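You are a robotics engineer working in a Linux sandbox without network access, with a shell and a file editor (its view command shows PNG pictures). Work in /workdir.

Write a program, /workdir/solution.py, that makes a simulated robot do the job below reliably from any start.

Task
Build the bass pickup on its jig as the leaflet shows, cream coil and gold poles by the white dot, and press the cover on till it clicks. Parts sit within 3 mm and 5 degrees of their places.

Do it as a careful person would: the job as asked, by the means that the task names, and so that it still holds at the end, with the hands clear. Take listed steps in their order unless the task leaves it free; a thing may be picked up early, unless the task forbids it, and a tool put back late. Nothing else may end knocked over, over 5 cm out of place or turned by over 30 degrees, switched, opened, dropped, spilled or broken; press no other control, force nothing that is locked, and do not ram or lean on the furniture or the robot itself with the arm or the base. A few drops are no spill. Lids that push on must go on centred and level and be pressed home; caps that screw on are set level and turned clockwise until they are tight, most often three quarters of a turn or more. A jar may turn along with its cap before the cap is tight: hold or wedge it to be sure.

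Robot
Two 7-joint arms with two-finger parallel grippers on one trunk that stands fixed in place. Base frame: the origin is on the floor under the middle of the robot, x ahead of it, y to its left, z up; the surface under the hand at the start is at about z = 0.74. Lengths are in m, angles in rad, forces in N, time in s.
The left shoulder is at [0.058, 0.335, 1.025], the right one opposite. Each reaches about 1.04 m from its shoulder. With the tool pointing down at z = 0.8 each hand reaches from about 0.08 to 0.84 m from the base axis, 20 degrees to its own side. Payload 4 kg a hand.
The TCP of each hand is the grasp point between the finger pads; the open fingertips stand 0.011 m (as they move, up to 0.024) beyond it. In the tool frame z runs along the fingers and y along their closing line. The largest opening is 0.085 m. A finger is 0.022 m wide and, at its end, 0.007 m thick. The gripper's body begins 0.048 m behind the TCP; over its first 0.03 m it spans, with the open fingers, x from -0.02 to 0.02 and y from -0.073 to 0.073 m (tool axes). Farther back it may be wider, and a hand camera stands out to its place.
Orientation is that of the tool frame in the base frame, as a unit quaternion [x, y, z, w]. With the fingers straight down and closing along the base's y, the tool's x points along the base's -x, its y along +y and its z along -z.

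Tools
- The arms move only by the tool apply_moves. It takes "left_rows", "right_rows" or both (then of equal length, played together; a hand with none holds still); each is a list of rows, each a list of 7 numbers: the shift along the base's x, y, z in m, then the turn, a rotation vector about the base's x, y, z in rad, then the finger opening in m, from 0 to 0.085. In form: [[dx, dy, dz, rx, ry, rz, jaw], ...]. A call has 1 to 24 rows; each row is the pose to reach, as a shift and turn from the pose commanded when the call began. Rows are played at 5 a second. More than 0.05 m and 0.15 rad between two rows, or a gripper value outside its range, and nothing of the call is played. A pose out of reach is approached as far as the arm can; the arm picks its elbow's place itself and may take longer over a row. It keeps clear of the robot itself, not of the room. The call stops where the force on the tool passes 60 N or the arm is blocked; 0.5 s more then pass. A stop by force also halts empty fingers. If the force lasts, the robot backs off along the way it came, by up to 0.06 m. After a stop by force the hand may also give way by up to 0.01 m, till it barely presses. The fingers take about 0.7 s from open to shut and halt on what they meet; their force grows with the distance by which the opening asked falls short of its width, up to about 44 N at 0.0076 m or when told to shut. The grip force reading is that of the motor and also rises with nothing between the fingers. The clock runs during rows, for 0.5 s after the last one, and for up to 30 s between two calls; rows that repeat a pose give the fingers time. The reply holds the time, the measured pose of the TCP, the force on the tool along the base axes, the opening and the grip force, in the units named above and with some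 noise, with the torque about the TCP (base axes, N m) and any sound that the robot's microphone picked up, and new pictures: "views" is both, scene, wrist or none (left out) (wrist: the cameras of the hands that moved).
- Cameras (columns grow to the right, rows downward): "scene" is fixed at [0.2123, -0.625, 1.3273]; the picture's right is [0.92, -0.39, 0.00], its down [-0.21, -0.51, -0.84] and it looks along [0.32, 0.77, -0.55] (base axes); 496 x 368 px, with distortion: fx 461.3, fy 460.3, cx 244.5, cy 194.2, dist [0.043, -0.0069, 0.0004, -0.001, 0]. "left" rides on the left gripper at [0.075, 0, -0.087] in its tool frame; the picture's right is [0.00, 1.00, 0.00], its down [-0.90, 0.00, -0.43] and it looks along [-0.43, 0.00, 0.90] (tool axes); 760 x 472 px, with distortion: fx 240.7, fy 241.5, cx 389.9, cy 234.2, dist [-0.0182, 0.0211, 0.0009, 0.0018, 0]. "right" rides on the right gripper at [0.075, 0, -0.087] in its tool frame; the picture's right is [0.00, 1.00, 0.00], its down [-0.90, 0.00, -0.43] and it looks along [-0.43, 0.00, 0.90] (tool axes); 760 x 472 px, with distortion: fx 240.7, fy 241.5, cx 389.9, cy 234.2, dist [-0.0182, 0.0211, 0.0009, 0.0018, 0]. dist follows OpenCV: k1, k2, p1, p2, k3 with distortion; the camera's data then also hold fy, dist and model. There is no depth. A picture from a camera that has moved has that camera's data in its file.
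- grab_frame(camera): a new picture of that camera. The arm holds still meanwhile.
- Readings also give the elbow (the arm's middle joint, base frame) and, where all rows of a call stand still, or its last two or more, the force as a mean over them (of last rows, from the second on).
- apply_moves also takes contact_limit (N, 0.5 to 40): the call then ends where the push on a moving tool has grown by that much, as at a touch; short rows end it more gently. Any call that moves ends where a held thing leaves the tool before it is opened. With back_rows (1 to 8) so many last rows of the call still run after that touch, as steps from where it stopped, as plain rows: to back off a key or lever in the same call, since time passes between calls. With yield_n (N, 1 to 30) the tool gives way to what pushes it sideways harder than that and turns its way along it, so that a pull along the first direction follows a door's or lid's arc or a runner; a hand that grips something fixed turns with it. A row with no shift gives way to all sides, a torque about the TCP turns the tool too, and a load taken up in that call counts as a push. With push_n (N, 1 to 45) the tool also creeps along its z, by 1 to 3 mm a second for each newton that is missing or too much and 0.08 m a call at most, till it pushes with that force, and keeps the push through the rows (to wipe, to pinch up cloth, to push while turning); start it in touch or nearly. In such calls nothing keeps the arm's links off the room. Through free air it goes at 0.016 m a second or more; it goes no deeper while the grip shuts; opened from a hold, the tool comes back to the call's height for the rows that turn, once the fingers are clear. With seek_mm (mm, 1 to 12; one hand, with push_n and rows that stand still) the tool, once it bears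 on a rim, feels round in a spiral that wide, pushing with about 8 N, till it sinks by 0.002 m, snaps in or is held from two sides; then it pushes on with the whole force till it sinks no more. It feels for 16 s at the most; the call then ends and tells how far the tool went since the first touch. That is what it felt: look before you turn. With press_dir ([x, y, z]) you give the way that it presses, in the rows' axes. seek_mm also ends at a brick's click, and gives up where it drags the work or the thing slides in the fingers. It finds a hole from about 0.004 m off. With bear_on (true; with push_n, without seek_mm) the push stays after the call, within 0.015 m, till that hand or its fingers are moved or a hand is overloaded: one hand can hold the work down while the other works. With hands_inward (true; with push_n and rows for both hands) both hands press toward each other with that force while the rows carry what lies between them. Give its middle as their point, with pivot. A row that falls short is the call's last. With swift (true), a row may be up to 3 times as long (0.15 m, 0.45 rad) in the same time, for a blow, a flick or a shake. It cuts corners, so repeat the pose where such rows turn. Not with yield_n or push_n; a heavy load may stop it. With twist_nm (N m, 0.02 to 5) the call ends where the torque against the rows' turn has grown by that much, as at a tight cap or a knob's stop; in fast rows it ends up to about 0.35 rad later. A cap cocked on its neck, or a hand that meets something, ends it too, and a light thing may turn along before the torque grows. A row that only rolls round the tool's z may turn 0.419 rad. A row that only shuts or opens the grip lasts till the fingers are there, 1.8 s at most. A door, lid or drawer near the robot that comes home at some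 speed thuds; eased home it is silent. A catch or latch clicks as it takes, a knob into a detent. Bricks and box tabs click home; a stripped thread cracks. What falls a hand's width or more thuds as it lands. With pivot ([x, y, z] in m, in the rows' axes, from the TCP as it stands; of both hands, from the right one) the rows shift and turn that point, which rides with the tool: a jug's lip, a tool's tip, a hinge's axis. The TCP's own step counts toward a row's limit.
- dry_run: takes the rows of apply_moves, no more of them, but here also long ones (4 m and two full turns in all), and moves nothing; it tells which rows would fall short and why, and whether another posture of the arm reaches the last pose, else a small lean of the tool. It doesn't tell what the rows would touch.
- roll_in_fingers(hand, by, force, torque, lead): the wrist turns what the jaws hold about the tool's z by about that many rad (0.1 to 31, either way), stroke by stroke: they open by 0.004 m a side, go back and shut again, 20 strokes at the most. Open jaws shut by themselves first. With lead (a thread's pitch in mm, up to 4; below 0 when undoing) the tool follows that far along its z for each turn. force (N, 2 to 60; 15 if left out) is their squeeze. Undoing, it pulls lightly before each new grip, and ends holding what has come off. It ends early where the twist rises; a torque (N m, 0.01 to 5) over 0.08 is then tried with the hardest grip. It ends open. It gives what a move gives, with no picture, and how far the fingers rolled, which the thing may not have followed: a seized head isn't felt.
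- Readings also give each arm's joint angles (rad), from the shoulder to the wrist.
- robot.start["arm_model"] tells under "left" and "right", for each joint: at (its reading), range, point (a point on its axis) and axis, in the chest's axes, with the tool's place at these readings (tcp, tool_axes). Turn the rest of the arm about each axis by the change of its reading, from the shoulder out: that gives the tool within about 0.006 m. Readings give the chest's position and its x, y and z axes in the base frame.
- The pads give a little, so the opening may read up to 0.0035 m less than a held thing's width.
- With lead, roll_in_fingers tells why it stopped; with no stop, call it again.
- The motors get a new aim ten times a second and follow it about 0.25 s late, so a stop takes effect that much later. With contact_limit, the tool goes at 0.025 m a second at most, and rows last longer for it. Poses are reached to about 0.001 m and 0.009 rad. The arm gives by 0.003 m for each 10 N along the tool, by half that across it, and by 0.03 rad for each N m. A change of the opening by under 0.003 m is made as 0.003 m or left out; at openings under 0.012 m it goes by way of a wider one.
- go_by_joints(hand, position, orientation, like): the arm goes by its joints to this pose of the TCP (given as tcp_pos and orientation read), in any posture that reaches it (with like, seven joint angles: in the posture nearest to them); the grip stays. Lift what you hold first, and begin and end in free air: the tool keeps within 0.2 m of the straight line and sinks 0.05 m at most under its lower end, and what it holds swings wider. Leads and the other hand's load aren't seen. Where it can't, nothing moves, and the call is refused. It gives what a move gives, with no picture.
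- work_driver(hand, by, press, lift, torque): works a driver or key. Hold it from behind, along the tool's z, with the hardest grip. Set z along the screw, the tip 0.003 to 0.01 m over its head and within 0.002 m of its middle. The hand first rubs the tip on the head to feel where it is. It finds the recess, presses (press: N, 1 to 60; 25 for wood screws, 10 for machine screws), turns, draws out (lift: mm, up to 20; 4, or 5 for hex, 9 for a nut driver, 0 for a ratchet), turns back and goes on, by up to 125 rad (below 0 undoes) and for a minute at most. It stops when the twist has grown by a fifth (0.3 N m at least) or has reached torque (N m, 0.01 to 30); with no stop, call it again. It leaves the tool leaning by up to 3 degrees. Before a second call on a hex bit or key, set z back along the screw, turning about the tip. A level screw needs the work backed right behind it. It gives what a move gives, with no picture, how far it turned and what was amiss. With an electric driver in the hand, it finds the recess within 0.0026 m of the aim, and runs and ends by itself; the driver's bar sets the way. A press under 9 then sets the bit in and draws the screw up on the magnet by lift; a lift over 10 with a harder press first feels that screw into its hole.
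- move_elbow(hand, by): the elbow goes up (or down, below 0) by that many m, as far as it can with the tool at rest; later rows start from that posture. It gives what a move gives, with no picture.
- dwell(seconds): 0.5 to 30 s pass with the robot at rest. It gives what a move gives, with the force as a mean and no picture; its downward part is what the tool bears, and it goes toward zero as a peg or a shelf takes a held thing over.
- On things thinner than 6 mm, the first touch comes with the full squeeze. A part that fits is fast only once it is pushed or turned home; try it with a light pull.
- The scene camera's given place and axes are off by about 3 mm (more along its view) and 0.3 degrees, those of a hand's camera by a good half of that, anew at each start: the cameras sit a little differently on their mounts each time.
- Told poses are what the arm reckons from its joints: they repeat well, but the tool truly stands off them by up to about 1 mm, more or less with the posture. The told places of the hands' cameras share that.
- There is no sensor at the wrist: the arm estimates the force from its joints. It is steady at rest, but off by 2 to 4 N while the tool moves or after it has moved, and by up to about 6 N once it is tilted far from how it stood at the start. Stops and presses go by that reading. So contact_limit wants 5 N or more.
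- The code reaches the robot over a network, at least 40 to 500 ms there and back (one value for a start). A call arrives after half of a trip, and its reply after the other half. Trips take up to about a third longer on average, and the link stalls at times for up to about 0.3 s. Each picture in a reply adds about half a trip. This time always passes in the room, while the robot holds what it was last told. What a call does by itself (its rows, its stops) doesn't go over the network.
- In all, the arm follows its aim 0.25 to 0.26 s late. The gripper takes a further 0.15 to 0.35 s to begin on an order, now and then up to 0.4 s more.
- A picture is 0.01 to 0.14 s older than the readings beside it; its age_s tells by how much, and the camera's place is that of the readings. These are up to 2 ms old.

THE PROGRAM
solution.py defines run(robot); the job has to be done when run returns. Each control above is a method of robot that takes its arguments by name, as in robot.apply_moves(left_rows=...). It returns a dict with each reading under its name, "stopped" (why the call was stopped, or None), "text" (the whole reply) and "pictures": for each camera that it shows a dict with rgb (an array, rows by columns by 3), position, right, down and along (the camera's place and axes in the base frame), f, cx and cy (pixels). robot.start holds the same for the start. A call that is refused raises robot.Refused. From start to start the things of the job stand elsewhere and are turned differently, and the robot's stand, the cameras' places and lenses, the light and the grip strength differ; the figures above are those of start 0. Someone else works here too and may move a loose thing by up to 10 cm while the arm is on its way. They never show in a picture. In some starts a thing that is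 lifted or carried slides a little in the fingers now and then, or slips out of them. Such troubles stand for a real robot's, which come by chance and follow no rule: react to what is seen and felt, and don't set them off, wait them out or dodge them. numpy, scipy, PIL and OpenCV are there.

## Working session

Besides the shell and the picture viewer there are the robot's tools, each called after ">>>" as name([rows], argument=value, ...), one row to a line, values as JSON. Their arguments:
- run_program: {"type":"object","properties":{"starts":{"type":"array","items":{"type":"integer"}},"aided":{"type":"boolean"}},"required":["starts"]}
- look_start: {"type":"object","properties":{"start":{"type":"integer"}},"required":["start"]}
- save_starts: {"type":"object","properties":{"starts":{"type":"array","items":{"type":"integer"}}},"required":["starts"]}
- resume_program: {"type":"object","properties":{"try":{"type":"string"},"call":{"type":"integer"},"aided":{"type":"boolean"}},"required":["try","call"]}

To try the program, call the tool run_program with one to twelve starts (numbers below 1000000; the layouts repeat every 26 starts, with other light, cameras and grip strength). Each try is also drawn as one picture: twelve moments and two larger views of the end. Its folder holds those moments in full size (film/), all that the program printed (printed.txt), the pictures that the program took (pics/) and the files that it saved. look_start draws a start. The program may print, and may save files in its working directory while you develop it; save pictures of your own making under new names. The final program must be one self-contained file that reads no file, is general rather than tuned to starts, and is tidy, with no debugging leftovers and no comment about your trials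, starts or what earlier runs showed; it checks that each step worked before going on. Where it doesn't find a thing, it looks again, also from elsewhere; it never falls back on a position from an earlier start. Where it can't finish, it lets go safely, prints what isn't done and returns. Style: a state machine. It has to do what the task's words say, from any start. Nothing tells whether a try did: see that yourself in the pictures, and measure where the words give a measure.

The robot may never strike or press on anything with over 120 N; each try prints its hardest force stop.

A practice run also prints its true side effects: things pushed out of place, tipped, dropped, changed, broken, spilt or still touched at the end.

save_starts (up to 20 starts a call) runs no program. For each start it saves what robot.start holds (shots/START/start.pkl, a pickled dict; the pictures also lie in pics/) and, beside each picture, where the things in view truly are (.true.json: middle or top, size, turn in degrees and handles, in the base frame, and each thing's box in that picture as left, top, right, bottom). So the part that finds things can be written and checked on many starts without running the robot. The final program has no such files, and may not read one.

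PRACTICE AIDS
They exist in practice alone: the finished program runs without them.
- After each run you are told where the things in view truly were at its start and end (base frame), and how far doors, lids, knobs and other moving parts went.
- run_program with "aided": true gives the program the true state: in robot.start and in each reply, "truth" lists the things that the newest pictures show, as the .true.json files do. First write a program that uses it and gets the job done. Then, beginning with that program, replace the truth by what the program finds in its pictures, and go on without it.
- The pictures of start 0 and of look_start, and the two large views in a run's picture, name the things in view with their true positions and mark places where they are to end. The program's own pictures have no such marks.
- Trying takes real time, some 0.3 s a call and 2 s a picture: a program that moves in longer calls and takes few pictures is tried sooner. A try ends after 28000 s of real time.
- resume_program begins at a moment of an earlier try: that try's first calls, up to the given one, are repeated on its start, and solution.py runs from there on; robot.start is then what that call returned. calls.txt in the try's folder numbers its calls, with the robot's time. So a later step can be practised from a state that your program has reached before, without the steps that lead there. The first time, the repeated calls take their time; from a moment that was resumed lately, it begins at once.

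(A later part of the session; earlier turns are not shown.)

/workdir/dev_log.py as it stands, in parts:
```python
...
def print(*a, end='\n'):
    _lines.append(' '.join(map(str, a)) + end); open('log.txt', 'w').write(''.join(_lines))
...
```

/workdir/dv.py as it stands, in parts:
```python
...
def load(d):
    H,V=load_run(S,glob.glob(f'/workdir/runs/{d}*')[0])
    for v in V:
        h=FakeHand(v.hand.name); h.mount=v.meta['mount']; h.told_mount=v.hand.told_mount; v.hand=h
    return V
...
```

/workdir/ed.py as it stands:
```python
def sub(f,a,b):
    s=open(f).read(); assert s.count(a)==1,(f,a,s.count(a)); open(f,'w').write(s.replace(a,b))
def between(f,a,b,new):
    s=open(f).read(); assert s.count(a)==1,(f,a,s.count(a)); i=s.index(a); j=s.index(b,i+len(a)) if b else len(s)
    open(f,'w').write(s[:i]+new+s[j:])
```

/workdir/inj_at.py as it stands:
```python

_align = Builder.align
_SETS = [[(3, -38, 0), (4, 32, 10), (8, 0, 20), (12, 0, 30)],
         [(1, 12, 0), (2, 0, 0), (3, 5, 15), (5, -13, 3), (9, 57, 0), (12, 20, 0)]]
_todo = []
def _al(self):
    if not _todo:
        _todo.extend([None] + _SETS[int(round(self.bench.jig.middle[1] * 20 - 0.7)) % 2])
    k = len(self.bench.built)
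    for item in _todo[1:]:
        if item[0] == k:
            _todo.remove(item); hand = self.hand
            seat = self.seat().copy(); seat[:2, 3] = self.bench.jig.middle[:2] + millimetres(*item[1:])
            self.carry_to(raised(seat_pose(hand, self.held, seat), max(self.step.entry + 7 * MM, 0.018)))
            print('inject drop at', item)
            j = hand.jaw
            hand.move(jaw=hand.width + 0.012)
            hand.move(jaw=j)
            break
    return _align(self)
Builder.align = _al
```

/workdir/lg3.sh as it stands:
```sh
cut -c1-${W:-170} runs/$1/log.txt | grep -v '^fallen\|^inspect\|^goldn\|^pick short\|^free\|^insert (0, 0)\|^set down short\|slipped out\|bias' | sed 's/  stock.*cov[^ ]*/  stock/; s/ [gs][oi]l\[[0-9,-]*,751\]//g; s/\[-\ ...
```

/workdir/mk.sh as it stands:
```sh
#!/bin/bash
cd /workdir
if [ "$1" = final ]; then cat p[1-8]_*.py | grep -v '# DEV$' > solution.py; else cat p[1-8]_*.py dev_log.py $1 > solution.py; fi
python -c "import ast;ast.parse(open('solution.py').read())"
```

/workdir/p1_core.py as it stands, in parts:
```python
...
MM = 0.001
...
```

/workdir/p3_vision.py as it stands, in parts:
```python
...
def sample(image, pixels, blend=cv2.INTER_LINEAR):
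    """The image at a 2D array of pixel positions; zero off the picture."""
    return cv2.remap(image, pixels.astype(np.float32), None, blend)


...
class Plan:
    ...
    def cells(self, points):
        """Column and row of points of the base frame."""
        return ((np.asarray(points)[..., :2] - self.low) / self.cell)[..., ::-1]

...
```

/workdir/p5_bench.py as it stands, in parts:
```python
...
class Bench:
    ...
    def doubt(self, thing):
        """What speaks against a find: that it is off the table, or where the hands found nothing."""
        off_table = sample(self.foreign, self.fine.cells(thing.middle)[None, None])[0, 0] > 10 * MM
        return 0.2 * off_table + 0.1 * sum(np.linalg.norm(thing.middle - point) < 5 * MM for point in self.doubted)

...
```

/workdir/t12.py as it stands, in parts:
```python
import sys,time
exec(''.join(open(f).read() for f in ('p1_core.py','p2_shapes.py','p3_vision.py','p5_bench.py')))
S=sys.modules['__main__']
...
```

```bash
cd /workdir && cat > e2.py <<'E'
from ed import *
sub('p5_bench.py','off_table = sample(self.foreign, self.fine.cells(thing.middle)[None, None])[0, 0] > 10 * MM','off_table = self.table.any() and not sample(self.table, self.fine.cells(thing.middle)[None, None]).any()')
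sub('inj_at.py','[(1, 12, 0), (2, 0, 0)','[(2, 0, 0)')
E
python e2.py; python t25.py 020_start20 73 | grep -v '^fallen'; OMP_NUM_THREADS=1 python t19.py '01[4-7]*' | grep -v '^block' | cut -c1-100; ./mk.sh inj_at.py
```

```text
block ferrite bar [387.  21. 746.] 0.53 0.0
block ferrite bar [ 512. -499.  746.] 0.56 0.0
73 13 0 ['ferrite bar[388.  21. 746.]/90 e0.4'] 16
014_start0 14 [] 9 fallen 0 83 96 86 96 75 97 | 86/80 99/80 100/79 99/75 0/67 0/64 0/51 1/49
014_start1 14 [] 19 fallen 8 88 92 87 94 73 64 | 100/76 100/74 100/73 99/69 0/61 0/49 0/48 0/58
014_start17 14 [] 12 fallen 0 82 93 84 96 84 82 | 99/79 100/76 100/65 0/61 87/59 0/54 0/53 0/56
014_start8 14 [] 13 fallen 0 87 96 89 94 86 85 | 35/85 86/80 81/80 99/72 0/68 0/54 0/52 0/56
015_start2 14 [] 8 fallen 0 86 96 86 97 78 88 | 82/81 100/80 98/70 100/69 0/61 0/57 0/54 0/45
016_start3 14 [] 8 fallen 0 86 95 83 97 87 94 | 99/81 100/79 100/76 98/73 0/63 0/60 0/55 0/53
016_start4 14 [] 8 fallen 0 88 96 88 93 90 82 | 99/81 99/75 100/72 100/71 0/54 0/54 0/53 0/53
016_start5 14 [] 8 fallen 0 89 96 87 95 85 88 | 99/80 100/76 100/72 100/71 0/60 0/60 0/57 0/54
016_start6 14 [] 8 fallen 0 86 96 87 96 82 95 | 100/83 100/81 100/75 100/71 0/58 0/58 0/54 0/39
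016_start7 14 [] 14 fallen 2 91 96 85 90 82 90 | 95/80 99/76 99/75 99/74 0/67 0/64 0/55 0/53
016_start9 14 [] 8 fallen 0 88 96 77 73 84 88 | 99/87 87/85 99/83 100/79 0/56 0/50 0/50 0/47
017_start10 14 [] 8 fallen 0 90 95 84 94 80 103 | 100/79 100/78 99/73 99/71 0/54 0/53 0/51 0/50
017_start11 14 [] 8 fallen 0 89 95 84 96 88 90 | 99/78 99/75 99/73 0/59 0/57 84/56 0/56 0/54
017_start12 14 [] 8 fallen 0 88 96 84 96 85 91 | 99/83 88/81 100/78 0/75 100/72 0/61 0/53 0/47
017_start13 14 [] 8 fallen 0 83 95 80 96 80 90 | 99/80 99/80 100/77 100/76 0/52 0/46 0/39 0/38
017_start14 14 [] 8 fallen 0 87 95 88 92 83 91 | 99/84 99/73 100/71 96/69 0/66 0/56 0/54 0/54
017_start15 14 [] 8 fallen 0 82 93 77 95 89 90 | 100/77 100/76 100/74 98/70 0/60 0/57 0/57 0/49
```

>>> run_program(starts=[20], aided=true)

```text
start 20: the program ran to its end; ended at 634 s after 193 calls; force stops 0; side effects: none; picture: runs/021_start20/film.png
truly, at the start (base frame, m): brass base plate middle [0.546, 0.236, 0.749], turned -69.0 degrees; ferrite bar middle [0.489, 0.055, 0.743], turned 94.0 degrees; cream coil middle [0.63, 0.139, 0.746], turned -100.0 degrees; black coil middle [0.72, 0.236, 0.746], turned 15.0 degrees; gold pole piece middle [0.685, 0.006, 0.751], turned -145.0 degrees; gold pole piece middle [0.451, 0.005, 0.751], turned 72.0 degrees; gold pole piece middle [0.627, -0.125, 0.751], turned -139.0 degrees; gold pole piece middle [0.491, -0.058, 0.751], turned -33.0 degrees; silver pole piece middle [0.423, -0.044, 0.751], turned 13.0 degrees; silver pole piece middle [0.724, 0.156, 0.751], turned 96.0 degrees; silver pole piece middle [0.576, -0.253, 0.751], turned 116.0 degrees; silver pole piece middle [0.706, -0.032, 0.751], turned 76.0 degrees; pickup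 cover middle [0.701, -0.189, 0.751], turned 105.0 degrees; pole holder middle [0.573, -0.18, 0.747], turned 0.0 degrees; switch tip middle [0.521, -0.549, 0.806], turned -90.0 degrees; knurled nut middle [0.521, -0.549, 0.791], turned -90.0 degrees
truly, at the end (base frame, m): brass base plate middle [0.588, -0.015, 0.769], turned -90.0 degrees; ferrite bar middle [0.588, -0.015, 0.765], turned 90.0 degrees; cream coil middle [0.577, -0.015, 0.774], turned -90.0 degrees; black coil middle [0.603, -0.001, 0.778], turned -97.0 degrees; gold pole piece middle [0.685, 0.006, 0.751], turned -145.0 degrees; gold pole piece middle [0.451, 0.005, 0.751], turned 72.0 degrees; gold pole piece middle [0.627, -0.125, 0.751], turned -139.0 degrees; gold pole piece middle [0.491, -0.058, 0.751], turned -33.0 degrees; silver pole piece middle [0.423, -0.044, 0.751], turned 13.0 degrees; silver pole piece middle [0.724, 0.156, 0.751], turned 96.0 degrees; silver pole piece middle [0.576, -0.253, 0.751], turned 116.0 degrees; silver pole piece middle [0.706, -0.032, 0.751], turned 76.0 degrees; pickup cover middle [0.701, -0.189, 0.751], turned 105.0 degrees; knurled nut middle [0.521, -0.549, 0.791], turned -90.0 degrees; black knob middle [0.528, -0.599, 0.805], turned -90.0 degrees; knurled nut middle [0.528, -0.599, 0.791], turned -90.0 degrees
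Stopped (not in sight). Not done: black coil, gold pole, gold pole, gold pole, gold pole,  | MB 685 | setbacks: 17
```

```bash
cd /workdir && grep -v '^block' runs/021_start20/log.txt | sed 's/  stock.*cov[^ ]*/  stock/; s/ [gs][oi]l\[[0-9,-]*,751\]//g' | cut -c1-150 | sed -n 9,62p; python - <<'E'
import pickle
m=pickle.load(open('/workdir/runs/021_start20/views.pkl','rb'))
i=[k for k,x in enumerate(m) if x['step']==3 and x['tag']=='check']; print(i)
print([(x) for x in m[i[0]]['truth'] or [] if 'black coil' in str(x)])
E
```

```text
seated [-0.2 -0.2 -0.1] [-1.8 -0.1  0.1] 0.87
== [1] v24 t=95.2 ferrite bar [488.  55. 743.] left twist 127 lean [-0.  0.] open 26 fits True cost 0.4 
inspect [ 0.5 -0.   0. ] 0.82
pick short 0.3 width 0.012
free [-0.3 -0.1  0.4] -0.2 0.8 held [ 0.1 -0.1  0. ] [-0.  -0.  -0.3] 0.75
insert (0, 0) 1.0 [0.4 0.1]
seated [ 0.2 -0.4 -0.2] [ 0.5 -0.4  0.3] 0.82
== [2] v28 t=113.5 cream coil [631. 139. 747.] left twist 100 lean [-0.  0.] open 36 fits True cost 0.6 
inspect [-0. -0. -0.] 0.98
pick short 0.4 width 0.022
inject drop at (2, 0, 0)
cream coil: slipped out of the fingers
seated [ 0.2  0.8 19.4] [-0.  -0.3 -0.3] 0.0
cream coil: is not on its seat
fallen [590. -15. 774.] 0 0.97
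  stock bla[720,236,747] cre[590,-15,774]
== [2] v47 t=149.3 cream coil [590. -15. 774.] right twist 121 lean [0. 0.] open 36 fits False cost 9.3 [362.  30. 768.]
inspect [-0.8 -0.6  0. ] 0.96
pick short 0.3 width 0.022
set down short -0.6
seated [ 0.7 -0.2  0.3] [0.4 0.7 0.2] 1.01
== [2] v50 t=186.6 cream coil [363.  30. 747.] right twist 125 lean [ 0. -0.] open 36 fits True cost 0.3 
inspect [-0.5  0.8 -0. ] 0.97
pick short 0.1 width 0.022
free [-0.6  0.1 -0.3] 0.1 0.96 held [-0.4  0.1 -0. ] [ 0.  -0.  -0.1] 0.96
insert (0, 0) 0.3 [-0.   0.1]
seated [-0.  -0.   0.2] [-0.6 -0.1  0.3] 0.97
== [3] v54 t=208.2 black coil [720. 236. 747.] left twist 203 lean [ 0. -0.] open 36 fits True cost 0.9 
inspect [0.5 0.3 0. ] 0.87
pick short -0.1 width 0.022
inject drop at (3, 5, 15)
black coil: slipped out of the fingers
seated [-1.3  0.7  0.1] [ 0.4 -0.2 -0.2] 0.0
black coil: is not on its seat
  stock
black coil: not in sight
fallen [355. 537. 748.] 44 0.0
fallen [358. 538. 747.] 45 0.0
fallen [442. 539. 762.] 0 0.03
fallen [554. 548. 736.] 0 0.0
fallen [288. 540. 745.] 44 0.0
fallen [459. 536. 765.] 15 0.09
fallen [369. 528. 783.] 45 0.14
fallen [355. 537. 748.] 44 0.0
fallen [443. 559. 718.] 28 0.0
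  stock
black coil: not in sight
fallen [360. 524. 766.] 30 0.38
fallen [288. 540. 745.] 44 0.0
  stock
black coil: not in sight
fallen [311. 489. 757.] 28 0.4
fallen [311. 484. 759.] 28 0.4
fallen [383. 536. 759.] 29 0.43
[55, 56, 57, 58, 59, 60]
[{'name': 'black coil', 'centre': [0.603, -0.001, 0.778], 'size': [0.086, 0.022, 0.013], 'yaw': -97.0, 'tilt': 59, 'foot_top_z': [0.762, 0.794]}]
```

```bash
cd /workdir && ./mk.sh
```

```text
(no output)
```

>>> run_program(starts=[27,44,47,48,49,50,51])

```text
start 27: the program ran to its end; ended at 752 s after 211 calls; force stops 0; side effects: none; picture: runs/022_start27/film.png
truly, at the start (base frame, m): brass base plate middle [0.469, 0.155, 0.749], turned -113.0 degrees; ferrite bar middle [0.598, -0.01, 0.743], turned -6.0 degrees; cream coil middle [0.596, 0.274, 0.746], turned -118.0 degrees; black coil middle [0.719, 0.192, 0.746], turned 154.0 degrees; gold pole piece middle [0.726, -0.019, 0.751], turned 32.0 degrees; gold pole piece middle [0.582, 0.018, 0.751], turned 68.0 degrees; gold pole piece middle [0.494, -0.033, 0.751], turned 32.0 degrees; gold pole piece middle [0.447, -0.062, 0.751], turned 63.0 degrees; silver pole piece middle [0.523, 0.039, 0.751], turned 100.0 degrees; silver pole piece middle [0.557, 0.088, 0.751], turned -9.0 degrees; silver pole piece middle [0.535, -0.118, 0.751], turned -66.0 degrees; silver pole piece middle [0.627, -0.001, 0.756], turned 74.0 degrees; pickup cover middle [0.773, -0.158, 0.751], turned 10.0 degrees; pole holder middle [0.623, -0.08, 0.747], turned 0.0 degrees; switch tip middle [0.571, -0.449, 0.806], turned -90.0 degrees; knurled nut middle [0.571, -0.449, 0.791], turned -90.0 degrees
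truly, at the end (base frame, m): brass base plate middle [0.638, 0.086, 0.769], turned -90.0 degrees; ferrite bar middle [0.639, 0.086, 0.765], turned 91.0 degrees; cream coil middle [0.627, 0.086, 0.774], turned -90.0 degrees; black coil middle [0.659, 0.089, 0.779], turned 88.0 degrees; gold pole piece middle [0.726, -0.019, 0.751], turned 32.0 degrees; gold pole piece middle [0.582, 0.018, 0.751], turned 68.0 degrees; gold pole piece middle [0.494, -0.033, 0.751], turned 32.0 degrees; gold pole piece middle [0.447, -0.062, 0.751], turned 63.0 degrees; silver pole piece middle [0.523, 0.039, 0.751], turned 100.0 degrees; silver pole piece middle [0.557, 0.088, 0.751], turned -9.0 degrees; silver pole piece middle [0.535, -0.118, 0.751], turned -66.0 degrees; silver pole piece middle [0.469, 0.048, 0.751], turned 76.0 degrees; pickup cover middle [0.773, -0.158, 0.751], turned 10.0 degrees; switch tip middle [0.571, -0.449, 0.806], turned -90.0 degrees; knurled nut middle [0.571, -0.449, 0.791], turned -90.0 degrees; black knob middle [0.578, -0.499, 0.805], turned -90.0 degrees
Stopped (not in sight). Not done: black coil, gold pole, gold pole, gold pole, gold pole,  | MB 678 | setbacks: 18

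start 44: the program ran to its end; ended at 526 s after 228 calls; force stops 0; side effects: none; picture: runs/022_start44/film.png
truly, at the start (base frame, m): brass base plate middle [0.478, 0.214, 0.749], turned 109.0 degrees; ferrite bar middle [0.531, 0.007, 0.743], turned -136.0 degrees; cream coil middle [0.769, 0.123, 0.746], turned 155.0 degrees; black coil middle [0.706, 0.24, 0.746], turned 94.0 degrees; gold pole piece middle [0.677, -0.29, 0.751], turned 0.0 degrees; gold pole piece middle [0.767, 0.017, 0.751], turned 70.0 degrees; gold pole piece middle [0.779, -0.259, 0.751], turned 66.0 degrees; gold pole piece middle [0.778, -0.231, 0.751], turned -87.0 degrees; silver pole piece middle [0.53, -0.126, 0.751], turned -75.0 degrees; silver pole piece middle [0.458, -0.19, 0.751], turned 140.0 degrees; silver pole piece middle [0.476, -0.275, 0.751], turned 163.0 degrees; silver pole piece middle [0.641, 0.113, 0.751], turned 164.0 degrees; pickup cover middle [0.759, -0.073, 0.751], turned -49.0 degrees; pole holder middle [0.623, -0.18, 0.747], turned 0.0 degrees; switch tip middle [0.571, -0.55, 0.806], turned -90.0 degrees; knurled nut middle [0.571, -0.55, 0.791], turned -90.0 degrees
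truly, at the end (base frame, m): brass base plate middle [0.638, -0.015, 0.769], turned 90.0 degrees; cream coil middle [0.627, -0.015, 0.774], turned 90.0 degrees; gold pole piece middle [0.627, -0.043, 0.773], turned 28.0 degrees; pickup cover middle [0.638, -0.015, 0.773], turned -90.0 degrees; switch tip middle [0.571, -0.55, 0.806], turned -90.0 degrees; black knob middle [0.578, -0.599, 0.805], turned -90.0 degrees; new panel middle [0.579, -0.605, 0.784], turned -82.0 degrees; black knob middle [0.587, -0.658, 0.805], turned -90.0 degrees; knurled nut middle [0.587, -0.658, 0.791], turned -90.0 degrees; guitar body middle [0.672, -0.519, 0.774], turned -90.0 degrees; pole holder middle [0.623, -0.18, 0.747], turned 0.0 degrees
The pickup is built and its cover has clicked home. | MB 427 | setbacks: 0

start 47: the program ran to its end; ended at 455 s after 194 calls; force stops 0; side effects: none; picture: runs/022_start47/film.png
truly, at the start (base frame, m): brass base plate middle [0.584, 0.312, 0.749], turned 71.0 degrees; ferrite bar middle [0.752, 0.152, 0.743], turned 99.0 degrees; cream coil middle [0.58, 0.205, 0.746], turned 20.0 degrees; black coil middle [0.714, 0.076, 0.746], turned 3.0 degrees; gold pole piece middle [0.509, -0.206, 0.751], turned 161.0 degrees; gold pole piece middle [0.68, -0.168, 0.751], turned 94.0 degrees; gold pole piece middle [0.747, -0.146, 0.751], turned 173.0 degrees; gold pole piece middle [0.47, 0.063, 0.751], turned 150.0 degrees; silver pole piece middle [0.608, 0.152, 0.751], turned -88.0 degrees; silver pole piece middle [0.418, 0.009, 0.751], turned 177.0 degrees; silver pole piece middle [0.693, -0.127, 0.751], turned 50.0 degrees; silver pole piece middle [0.655, 0.142, 0.751], turned 81.0 degrees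; pickup cover middle [0.702, -0.018, 0.751], turned 66.0 degrees; pole holder middle [0.573, -0.13, 0.747], turned 0.0 degrees; switch tip middle [0.521, -0.499, 0.806], turned -90.0 degrees; knurled nut middle [0.521, -0.499, 0.791], turned -90.0 degrees
truly, at the end (base frame, m): brass base plate middle [0.588, 0.035, 0.769], turned 90.0 degrees; cream coil middle [0.577, 0.035, 0.774], turned -90.0 degrees; black coil middle [0.6, 0.036, 0.774], turned -90.0 degrees; gold pole piece middle [0.578, 0.007, 0.773], turned 167.0 degrees; gold pole piece middle [0.578, 0.045, 0.773], turned 99.0 degrees; gold pole piece middle [0.578, 0.064, 0.773], turned -156.0 degrees; gold pole piece middle [0.577, 0.026, 0.773], turned 153.0 degrees; silver pole piece middle [0.6, 0.026, 0.773], turned -107.0 degrees; silver pole piece middle [0.6, 0.007, 0.773], turned -162.0 degrees; silver pole piece middle [0.6, 0.045, 0.773], turned 76.0 degrees; pickup cover middle [0.588, 0.035, 0.773], turned 90.0 degrees; switch tip middle [0.521, -0.499, 0.806], turned -90.0 degrees; knurled nut middle [0.521, -0.499, 0.791], turned -90.0 degrees; black knob middle [0.528, -0.549, 0.805], turned -90.0 degrees; new panel middle [0.529, -0.555, 0.784], turned -82.0 degrees; black knob middle [0.537, -0.608, 0.805], turned -90.0 degrees
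The pickup is built and its cover has clicked home. | MB 429 | setbacks: 0

start 48: the program ran to its end; ended at 438 s after 208 calls; force stops 0; side effects: none; picture: runs/022_start48/film.png
truly, at the start (base frame, m): brass base plate middle [0.6, 0.2, 0.749], turned 104.0 degrees; ferrite bar middle [0.534, 0.01, 0.743], turned 160.0 degrees; cream coil middle [0.621, 0.077, 0.746], turned 54.0 degrees; black coil middle [0.767, -0.082, 0.746], turned 70.0 degrees; gold pole piece middle [0.544, -0.084, 0.751], turned -37.0 degrees; gold pole piece middle [0.556, -0.301, 0.751], turned 148.0 degrees; gold pole piece middle [0.667, -0.167, 0.751], turned 26.0 degrees; gold pole piece middle [0.435, -0.091, 0.751], turned 133.0 degrees; silver pole piece middle [0.72, -0.029, 0.751], turned -8.0 degrees; silver pole piece middle [0.667, -0.298, 0.751], turned 79.0 degrees; silver pole piece middle [0.508, -0.047, 0.751], turned 121.0 degrees; silver pole piece middle [0.496, -0.217, 0.751], turned 92.0 degrees; pickup cover middle [0.77, -0.247, 0.751], turned -115.0 degrees; pole holder middle [0.623, -0.23, 0.747], turned 0.0 degrees; switch tip middle [0.571, -0.6, 0.806], turned -90.0 degrees; knurled nut middle [0.571, -0.6, 0.791], turned -90.0 degrees
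truly, at the end (base frame, m): brass base plate middle [0.638, -0.065, 0.769], turned 90.0 degrees; ferrite bar middle [0.637, -0.066, 0.765], turned 90.0 degrees; cream coil middle [0.626, -0.065, 0.774], turned 90.0 degrees; black coil middle [0.649, -0.065, 0.774], turned 90.0 degrees; gold pole piece middle [0.626, -0.056, 0.773], turned -53.0 degrees; gold pole piece middle [0.626, -0.094, 0.773], turned 138.0 degrees; silver pole piece middle [0.649, -0.037, 0.773], turned 36.0 degrees; silver pole piece middle [0.648, -0.075, 0.773], turned 123.0 degrees; pickup cover middle [0.638, -0.065, 0.773], turned -90.0 degrees; switch tip middle [0.571, -0.6, 0.806], turned -90.0 degrees; black knob middle [0.578, -0.649, 0.805], turned -90.0 degrees; knurled nut middle [0.578, -0.649, 0.791], turned -90.0 degrees; new panel middle [0.579, -0.655, 0.784], turned -82.0 degrees; black knob middle [0.587, -0.708, 0.805], turned -90.0 degrees; knurled nut middle [0.587, -0.708, 0.791], turned -90.0 degrees; guitar body middle [0.672, -0.569, 0.774], turned -90.0 degrees
The pickup is built and its cover has clicked home. | MB 425 | setbacks: 0

start 49: the program ran to its end; ended at 469 s after 225 calls; force stops 0; side effects: none; picture: runs/022_start49/film.png
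truly, at the start (base frame, m): brass base plate middle [0.428, -0.145, 0.749], turned 41.0 degrees; ferrite bar middle [0.473, -0.025, 0.743], turned -47.0 degrees; cream coil middle [0.618, 0.012, 0.746], turned -172.0 degrees; black coil middle [0.729, -0.031, 0.746], turned 95.0 degrees; gold pole piece middle [0.693, -0.382, 0.751], turned -97.0 degrees; gold pole piece middle [0.835, -0.29, 0.751], turned 44.0 degrees; gold pole piece middle [0.505, -0.294, 0.751], turned -45.0 degrees; gold pole piece middle [0.772, -0.112, 0.751], turned 159.0 degrees; silver pole piece middle [0.77, -0.143, 0.751], turned 95.0 degrees; silver pole piece middle [0.557, -0.112, 0.751], turned 100.0 degrees; silver pole piece middle [0.481, -0.332, 0.751], turned 164.0 degrees; silver pole piece middle [0.584, -0.352, 0.751], turned -49.0 degrees; pickup cover middle [0.752, -0.246, 0.751], turned -78.0 degrees; pole holder middle [0.623, -0.28, 0.747], turned 0.0 degrees; switch tip middle [0.571, -0.65, 0.806], turned -90.0 degrees; knurled nut middle [0.571, -0.65, 0.791], turned -90.0 degrees
truly, at the end (base frame, m): brass base plate middle [0.639, -0.115, 0.769], turned 90.0 degrees; ferrite bar middle [0.638, -0.116, 0.765], turned -90.0 degrees; cream coil middle [0.627, -0.115, 0.774], turned -90.0 degrees; black coil middle [0.65, -0.115, 0.774], turned 90.0 degrees; gold pole piece middle [0.627, -0.087, 0.773], turned 172.0 degrees; silver pole piece middle [0.651, -0.087, 0.773], turned 168.0 degrees; silver pole piece middle [0.65, -0.106, 0.773], turned 170.0 degrees; pickup cover middle [0.639, -0.115, 0.773], turned -90.0 degrees; switch tip middle [0.571, -0.65, 0.806], turned -90.0 degrees; knurled nut middle [0.571, -0.65, 0.791], turned -90.0 degrees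; black knob middle [0.578, -0.699, 0.805], turned -90.0 degrees; knurled nut middle [0.578, -0.699, 0.791], turned -90.0 degrees; pole holder middle [0.623, -0.28, 0.747], turned 0.0 degrees; new panel middle [0.579, -0.705, 0.784], turned -82.0 degrees; black knob middle [0.587, -0.758, 0.805], turned -90.0 degrees; guitar body middle [0.672, -0.619, 0.774], turned -90.0 degrees
The pickup is built and its cover has clicked home. | MB 426 | setbacks: 0

start 50: the program ran to its end; ended at 734 s after 144 calls; force stops 0; side effects: none; picture: runs/022_start50/film.png
truly, at the start (base frame, m): brass base plate middle [0.482, 0.133, 0.749], turned -83.0 degrees; ferrite bar middle [0.639, 0.128, 0.743], turned -167.0 degrees; cream coil middle [0.727, 0.064, 0.746], turned -161.0 degrees; black coil middle [0.768, -0.077, 0.746], turned -144.0 degrees; gold pole piece middle [0.523, -0.031, 0.751], turned 112.0 degrees; gold pole piece middle [0.735, -0.348, 0.751], turned -23.0 degrees; gold pole piece middle [0.54, -0.153, 0.751], turned 106.0 degrees; gold pole piece middle [0.592, 0.056, 0.751], turned 174.0 degrees; silver pole piece middle [0.485, 0.035, 0.751], turned -162.0 degrees; silver pole piece middle [0.538, 0.079, 0.751], turned -150.0 degrees; silver pole piece middle [0.697, -0.062, 0.751], turned 167.0 degrees; silver pole piece middle [0.486, -0.115, 0.751], turned -143.0 degrees; pickup cover middle [0.766, -0.188, 0.751], turned 97.0 degrees; pole holder middle [0.623, -0.23, 0.747], turned 0.0 degrees
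truly, at the end (base frame, m): brass base plate middle [0.638, -0.065, 0.769], turned -90.0 degrees; ferrite bar middle [0.641, 0.125, 0.746], turned -158.0 degrees; cream coil middle [0.727, 0.064, 0.746], turned -161.0 degrees; gold pole piece middle [0.523, -0.031, 0.751], turned 112.0 degrees; gold pole piece middle [0.735, -0.348, 0.751], turned -23.0 degrees; gold pole piece middle [0.54, -0.153, 0.751], turned 106.0 degrees; gold pole piece middle [0.592, 0.056, 0.751], turned 174.0 degrees; silver pole piece middle [0.485, 0.035, 0.751], turned -162.0 degrees; silver pole piece middle [0.538, 0.079, 0.751], turned -150.0 degrees; silver pole piece middle [0.486, -0.115, 0.751], turned -143.0 degrees; pickup cover middle [0.766, -0.188, 0.751], turned 97.0 degrees; switch tip middle [0.571, -0.599, 0.806], turned -90.0 degrees; knurled nut middle [0.571, -0.599, 0.791], turned -90.0 degrees; black knob middle [0.578, -0.649, 0.805], turned -90.0 degrees; knurled nut middle [0.578, -0.649, 0.791], turned -90.0 degrees; new panel middle [0.579, -0.655, 0.784], turned -82.0 degrees
Stopped (cannot be got at). Not done: ferrite bar, cream coil, black coil, gold pole, gold | MB 721 | setbacks: 15

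start 51: the program ran to its end; ended at 471 s after 203 calls; force stops 0; side effects: none; picture: runs/022_start51/film.png
truly, at the start (base frame, m): brass base plate middle [0.491, 0.249, 0.749], turned -89.0 degrees; ferrite bar middle [0.594, 0.213, 0.743], turned -58.0 degrees; cream coil middle [0.568, 0.364, 0.746], turned -163.0 degrees; black coil middle [0.676, 0.267, 0.746], turned 114.0 degrees; gold pole piece middle [0.653, -0.143, 0.751], turned -114.0 degrees; gold pole piece middle [0.463, 0.027, 0.751], turned -107.0 degrees; gold pole piece middle [0.706, 0.121, 0.751], turned 175.0 degrees; gold pole piece middle [0.515, 0.003, 0.751], turned -7.0 degrees; silver pole piece middle [0.554, -0.201, 0.751], turned -161.0 degrees; silver pole piece middle [0.595, 0.203, 0.757], turned -28.0 degrees; silver pole piece middle [0.757, -0.161, 0.751], turned 35.0 degrees; silver pole piece middle [0.48, 0.114, 0.751], turned 35.0 degrees; pickup cover middle [0.729, 0.053, 0.751], turned 96.0 degrees; pole holder middle [0.573, -0.08, 0.747], turned 0.0 degrees; switch tip middle [0.521, -0.45, 0.806], turned -90.0 degrees; knurled nut middle [0.521, -0.45, 0.791], turned -90.0 degrees
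truly, at the end (base frame, m): brass base plate middle [0.589, 0.085, 0.769], turned -90.0 degrees; cream coil middle [0.577, 0.086, 0.774], turned 90.0 degrees; black coil middle [0.6, 0.085, 0.774], turned 90.0 degrees; gold pole piece middle [0.577, 0.114, 0.773], turned -112.0 degrees; gold pole piece middle [0.577, 0.057, 0.773], turned -104.0 degrees; gold pole piece middle [0.577, 0.095, 0.773], turned 170.0 degrees; gold pole piece middle [0.577, 0.076, 0.773], turned 43.0 degrees; silver pole piece middle [0.6, 0.095, 0.773], turned -171.0 degrees; silver pole piece middle [0.6, 0.057, 0.773], turned -46.0 degrees; silver pole piece middle [0.6, 0.114, 0.773], turned 38.0 degrees; silver pole piece middle [0.6, 0.076, 0.773], turned 44.0 degrees; pickup cover middle [0.589, 0.085, 0.773], turned 90.0 degrees; switch tip middle [0.521, -0.45, 0.806], turned -90.0 degrees; knurled nut middle [0.521, -0.45, 0.791], turned -90.0 degrees; black knob middle [0.528, -0.499, 0.805], turned -90.0 degrees; knurled nut middle [0.528, -0.499, 0.791], turned -90.0 degrees
The pickup is built and its cover has clicked home. | MB 453 | setbacks: 0
```

```bash
cd /workdir; wc -l p*.py solution.py; bash lg3.sh 022_start27 | cut -c1-220 | head -120
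```

```text
    83 p1_core.py
   168 p2_shapes.py
   562 p3_vision.py
   179 p4_arm.py
   142 p5_bench.py
   244 p6_plan.py
   491 p7_job.py
  1927 solution.py
  3796 total
   ! prepare left False ['left hand out of reach, approached as far as the arm can: row 5 (row 5: joint 1 at its end (1 is at the shoulder); short by 0.007 m and 0.0 rad)
   ! prepare right True ['left hand out of reach, approached as far as the arm can: row 5 (row 5: joint 1 at its end (1 is at the shoulder); short by 0.007 m and 0.0 rad)
   ! calibrate left False ['left hand out of reach, approached as far as the arm can: row 13 (row 13: joint 1 at its end (1 is at the shoulder); short by 0.008 m and 0.05
   ! calibrate left False ['left hand out of reach, approached as far as the arm can: row 1 (row 1: joint 1 at its end (1 is at the shoulder); short by 0.002 m and 0.07 r
block ferrite bar [598. -10. 743.] 0.75 0.0
  stock bas[469,155,749] cre[595,274,747] bla[718,192,747] fer[598,-10,743] gol[582,
== [0] v20 t=70.4 base plate [469. 155. 749.] left twist 90 lean [ 0. -0.] open 59 fits True cost 0.4 
   ! check left False ['left hand out of reach, approached as far as the arm can: row 2 (row 2: joint 1 at its end (1 is at the shoulder); short by 0.031 m and 0.017 rad)
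seated [-0.2 -0.2  0.3] [-1.   0.3  0.2] 0.91
== [1] v24 t=112.5 silver pole [627.  -1. 756.] left twist 112 lean [ -2. -16.] open 24 fits False cost 16.0 [469.  39. 773.]
ferrite bar: out of reach that way
== [1] v24 t=112.5 silver pole [627.  -1. 756.] left twist 115 lean [-2. -8.] open 24 fits False cost 16.8 [466.  36. 773.]
ferrite bar: out of reach that way
== [1] v24 t=112.5 silver pole [627.  -1. 756.] right twist 124 lean [-2. -8.] open 24 fits False cost 17.3 [469.  36. 773.]
== [1] v25 t=138.3 ferrite bar [598. -10. 743.] left twist 116 lean  open 78 fits False cost 10.8 [481. 128. 759.]
ferrite bar: out of reach that way
== [1] v25 t=143.1 ferrite bar [598. -10. 743.] right twist 127 lean  open 78 fits False cost 10.8 [481. 128. 759.]
== [1] v26 t=164.9 ferrite bar [481. 128. 743.] left twist 40 lean  open 26 fits True cost 0.6 
   ! insert left False ['left hand out of reach, approached as far as the arm can: row 1 (row 1: joint 1 at its end (1 is at the shoulder); short by 0.003 m and 0.017 rad
insert (0, 1) 4.1 [0.2 0.5]
insert (0, -1) 4.2 [0.5 1.3]
insert (1, 0) 4.0 [0.7 0.2]
insert (-1, 0) 1.5 [0.7 0.9]
   ! check left False ['left hand out of reach, approached as far as the arm can: row 1 (row 1: joint 1 at its end (1 is at the shoulder); short by 0.011 m and 0.0 rad)']
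   ! check left False ['left hand out of reach, approached as far as the arm can: row 1 (row 1: joint 1 at its end (1 is at the shoulder); short by 0.031 m and 0.017 rad)
seated [0.1 0.2 0.4] [ 2.3 -0.7  0.7] 0.95
== [2] v30 t=221.3 cream coil [595. 274. 747.] left twist 67 lean  open 36 fits True cost 0.6 
   ! check left False ['left hand out of reach, approached as far as the arm can: row 2 (row 2: joint 1 at its end (1 is at the shoulder); short by 0.013 m and 0.017 rad)
seated [-0.1  0.2  0.4] [-0.4  0.   0.2] 0.98
== [3] v34 t=246.3 black coil [718. 192. 747.] left twist 165 lean  open 36 fits True cost 0.8 
   ! align left False ['left hand out of reach, approached as far as the arm can: row 11 (row 11: joint 1 at its end (1 is at the shoulder); short by 0.011 m and 0.087 ra
black coil: cannot be brought to its seat so
== [3] v36 t=270.1 black coil [477. 140. 747.] left twist 114 lean  open 36 fits True cost 0.4 
   ! insert left False ['left hand out of reach, approached as far as the arm can: row 1 (row 1: joint 1 at its end (1 is at the shoulder); short by 0.004 m and 0.0 rad)'
   ! insert left False ['left hand out of reach, approached as far as the arm can: row 6 (row 6: joint 1 at its end (1 is at the shoulder); short by 0.003 m and 0.0 rad)'
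   ! insert left False ['left hand out of reach, approached as far as the arm can: row 1 (row 1: joint 1 at its end (1 is at the shoulder); short by 0.003 m and 0.0 rad)'
   ! check left False ['left hand out of reach, approached as far as the arm can: row 1 (row 1: joint 1 at its end (1 is at the shoulder); short by 0.009 m and 0.017 rad)
   ! check left False ['left hand out of reach, approached as far as the arm can: row 1 (row 1: joint 1 at its end (1 is at the shoulder); short by 0.016 m and 0.017 rad)
seated [-0.9 -1.6 16.7] [-1.  -0.1  0. ] 0.0
black coil: is not on its seat
   ! check left False ['left hand out of reach, approached as far as the arm can: row 3 (row 3: joint 1 at its end (1 is at the shoulder); short by 0.006 m and 0.0 rad)']
  stock sil[535,-118
black coil: not in sight
  stock sil[523,39
black coil: not in sight
   ! survey left False ['left hand out of reach, approached as far as the arm can: row 4 (row 4: joint 1 at its end (1 is at the shoulder); short by 0.014 m and 0.0 rad)'
   ! survey right False ['left hand out of reach, approached as far as the arm can: row 4 (row 4: joint 1 at its end (1 is at the shoulder); short by 0.014 m and 0.0 rad)
   ! survey left False ['left hand out of reach, approached as far as the arm can: row 2 (row 2: joint 1 at its end (1 is at the shoulder); short by 0.023 m and 0.035 rad
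   ! survey right False ['left hand out of reach, approached as far as the arm can: row 2 (row 2: joint 1 at its end (1 is at the shoulder); short by 0.023 m and 0.035 ra
   ! survey left False ['left hand out of reach, approached as far as the arm can: row 6 (row 6: joint 1 at its end (1 is at the shoulder); short by 0.032 m and 0.017 rad
   ! survey right True ['left hand out of reach, approached as far as the arm can: row 6 (row 6: joint 1 at its end (1 is at the shoulder); short by 0.032 m and 0.017 rad
  stock bla[370,528,777]/27 sil[46
black coil: cannot be got at
   ! survey left False ['left hand out of reach, approached as far as the arm can: row 1 (row 1: joint 1 at its end (1 is at the shoulder); short by 0.039 m and 0.052 rad
   ! survey right False ['left hand out of reach, approached as far as the arm can: row 1 (row 1: joint 1 at its end (1 is at the shoulder); short by 0.039 m and 0.052 ra
  stock sil[523,39
black coil: not in sight
  stock sil[535,-118
black coil: not in sight
   ! survey left False ['left hand out of reach, approached as far as the arm can: row 4 (row 4: joint 1 at its end (1 is at the shoulder); short by 0.016 m and 0.0 rad)'
   ! survey right False ['left hand out of reach, approached as far as the arm can: row 4 (row 4: joint 1 at its end (1 is at the shoulder); short by 0.016 m and 0.0 rad)
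   ! survey left False ['left hand out of reach, approached as far as the arm can: row 2 (row 2: joint 1 at its end (1 is at the shoulder); short by 0.012 m and 0.017 rad
   ! survey right False ['left hand out of reach, approached as far as the arm can: row 2 (row 2: joint 1 at its end (1 is at the shoulder); short by 0.012 m and 0.017 ra
   ! survey left False ['left hand out of reach, approached as far as the arm can: row 6 (row 6: joint 1 at its end (1 is at the shoulder); short by 0.038 m and 0.017 rad
   ! survey right True ['left hand out of reach, approached as far as the arm can: row 6 (row 6: joint 1 at its end (1 is at the shoulder); short by 0.038 m and 0.017 rad
  stock bla[377,528,775]/27 sil[46
black coil: cannot be got at
   ! survey left False ['left hand out of reach, approached as far as the arm can: row 5 (row 5: joint 1 at its end (1 is at the shoulder); short by 0.007 m and 0.0 rad)'
   ! survey right True ['left hand out of reach, approached as far as the arm can: row 5 (row 5: joint 1 at its end (1 is at the shoulder); short by 0.007 m and 0.0 rad)'
  stock sil[524,39
black coil: not in sight
  stock sil[523,39
black coil: not in sight
   ! survey left False ['left hand out of reach, approached as far as the arm can: row 4 (row 4: joint 1 at its end (1 is at the shoulder); short by 0.015 m and 0.0 rad)'
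   ! survey right False ['left hand out of reach, approached as far as the arm can: row 4 (row 4: joint 1 at its end (1 is at the shoulder); short by 0.015 m and 0.0 rad)
   ! survey left False ['left hand out of reach, approached as far as the arm can: row 2 (row 2: joint 1 at its end (1 is at the shoulder); short by 0.013 m and 0.017 rad
   ! survey right False ['left hand out of reach, approached as far as the arm can: row 2 (row 2: joint 1 at its end (1 is at the shoulder); short by 0.013 m and 0.017 ra
   ! survey left False ['left hand out of reach, approached as far as the arm can: row 6 (row 6: joint 1 at its end (1 is at the shoulder); short by 0.031 m and 0.017 rad
   ! survey right True ['left hand out of reach, approached as far as the arm can: row 6 (row 6: joint 1 at its end (1 is at the shoulder); short by 0.031 m and 0.017 rad
  stock bla[374,530,774]/27 sil[46
black coil: cannot be got at
   ! survey left False ['left hand out of reach, approached as far as the arm can: row 5 (row 5: joint 1 at its end (1 is at the shoulder); short by 0.007 m and 0.0 rad)'
   ! survey right True ['left hand out of reach, approached as far as the arm can: row 5 (row 5: joint 1 at its end (1 is at the shoulder); short by 0.007 m and 0.0 rad)'
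  stock sil[523,39
black coil: not in sight
  stock sil[523,39
black coil: not in sight
   ! survey left False ['left hand out of reach, approached as far as the arm can: row 4 (row 4: joint 1 at its end (1 is at the shoulder); short by 0.016 m and 0.0 rad)'
   ! survey right False ['left hand out of reach, approached as far as the arm can: row 4 (row 4: joint 1 at its end (1 is at the shoulder); short by 0.016 m and 0.0 rad)
   ! survey left False ['left hand out of reach, approached as far as the arm can: row 2 (row 2: joint 1 at its end (1 is at the shoulder); short by 0.012 m and 0.017 rad
   ! survey right False ['left hand out of reach, approached as far as the arm can: row 2 (row 2: joint 1 at its end (1 is at the shoulder); short by 0.012 m and 0.017 ra
   ! survey left False ['left hand out of reach, approached as far as the arm can: row 6 (row 6: joint 1 at its end (1 is at the shoulder); short by 0.039 m and 0.017 rad
   ! survey right True ['left hand out of reach, approached as far as the arm can: row 6 (row 6: joint 1 at its end (1 is at the shoulder); short by 0.039 m and 0.017 rad
  stock bla[371,529,775]/27 sil[46
black coil: cannot be got at
   ! survey left False ['left hand out of reach, approached as far as the arm can: row 5 (row 5: joint 1 at its end (1 is at the shoulder); short by 0.008 m and 0.0 rad)'
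   ! survey right True ['left hand out of reach, approached as far as the arm can: row 5 (row 5: joint 1 at its end (1 is at the shoulder); short by 0.008 m and 0.0 rad)'
  stock sil[524,39
black coil: not in sight
Stopped (not in sight). Not done: black coil, gold pole, gold pole, gold pole, gold pole, silver pole, silver pole, silver pole, silver pole, cover, pressing the cover ho
```

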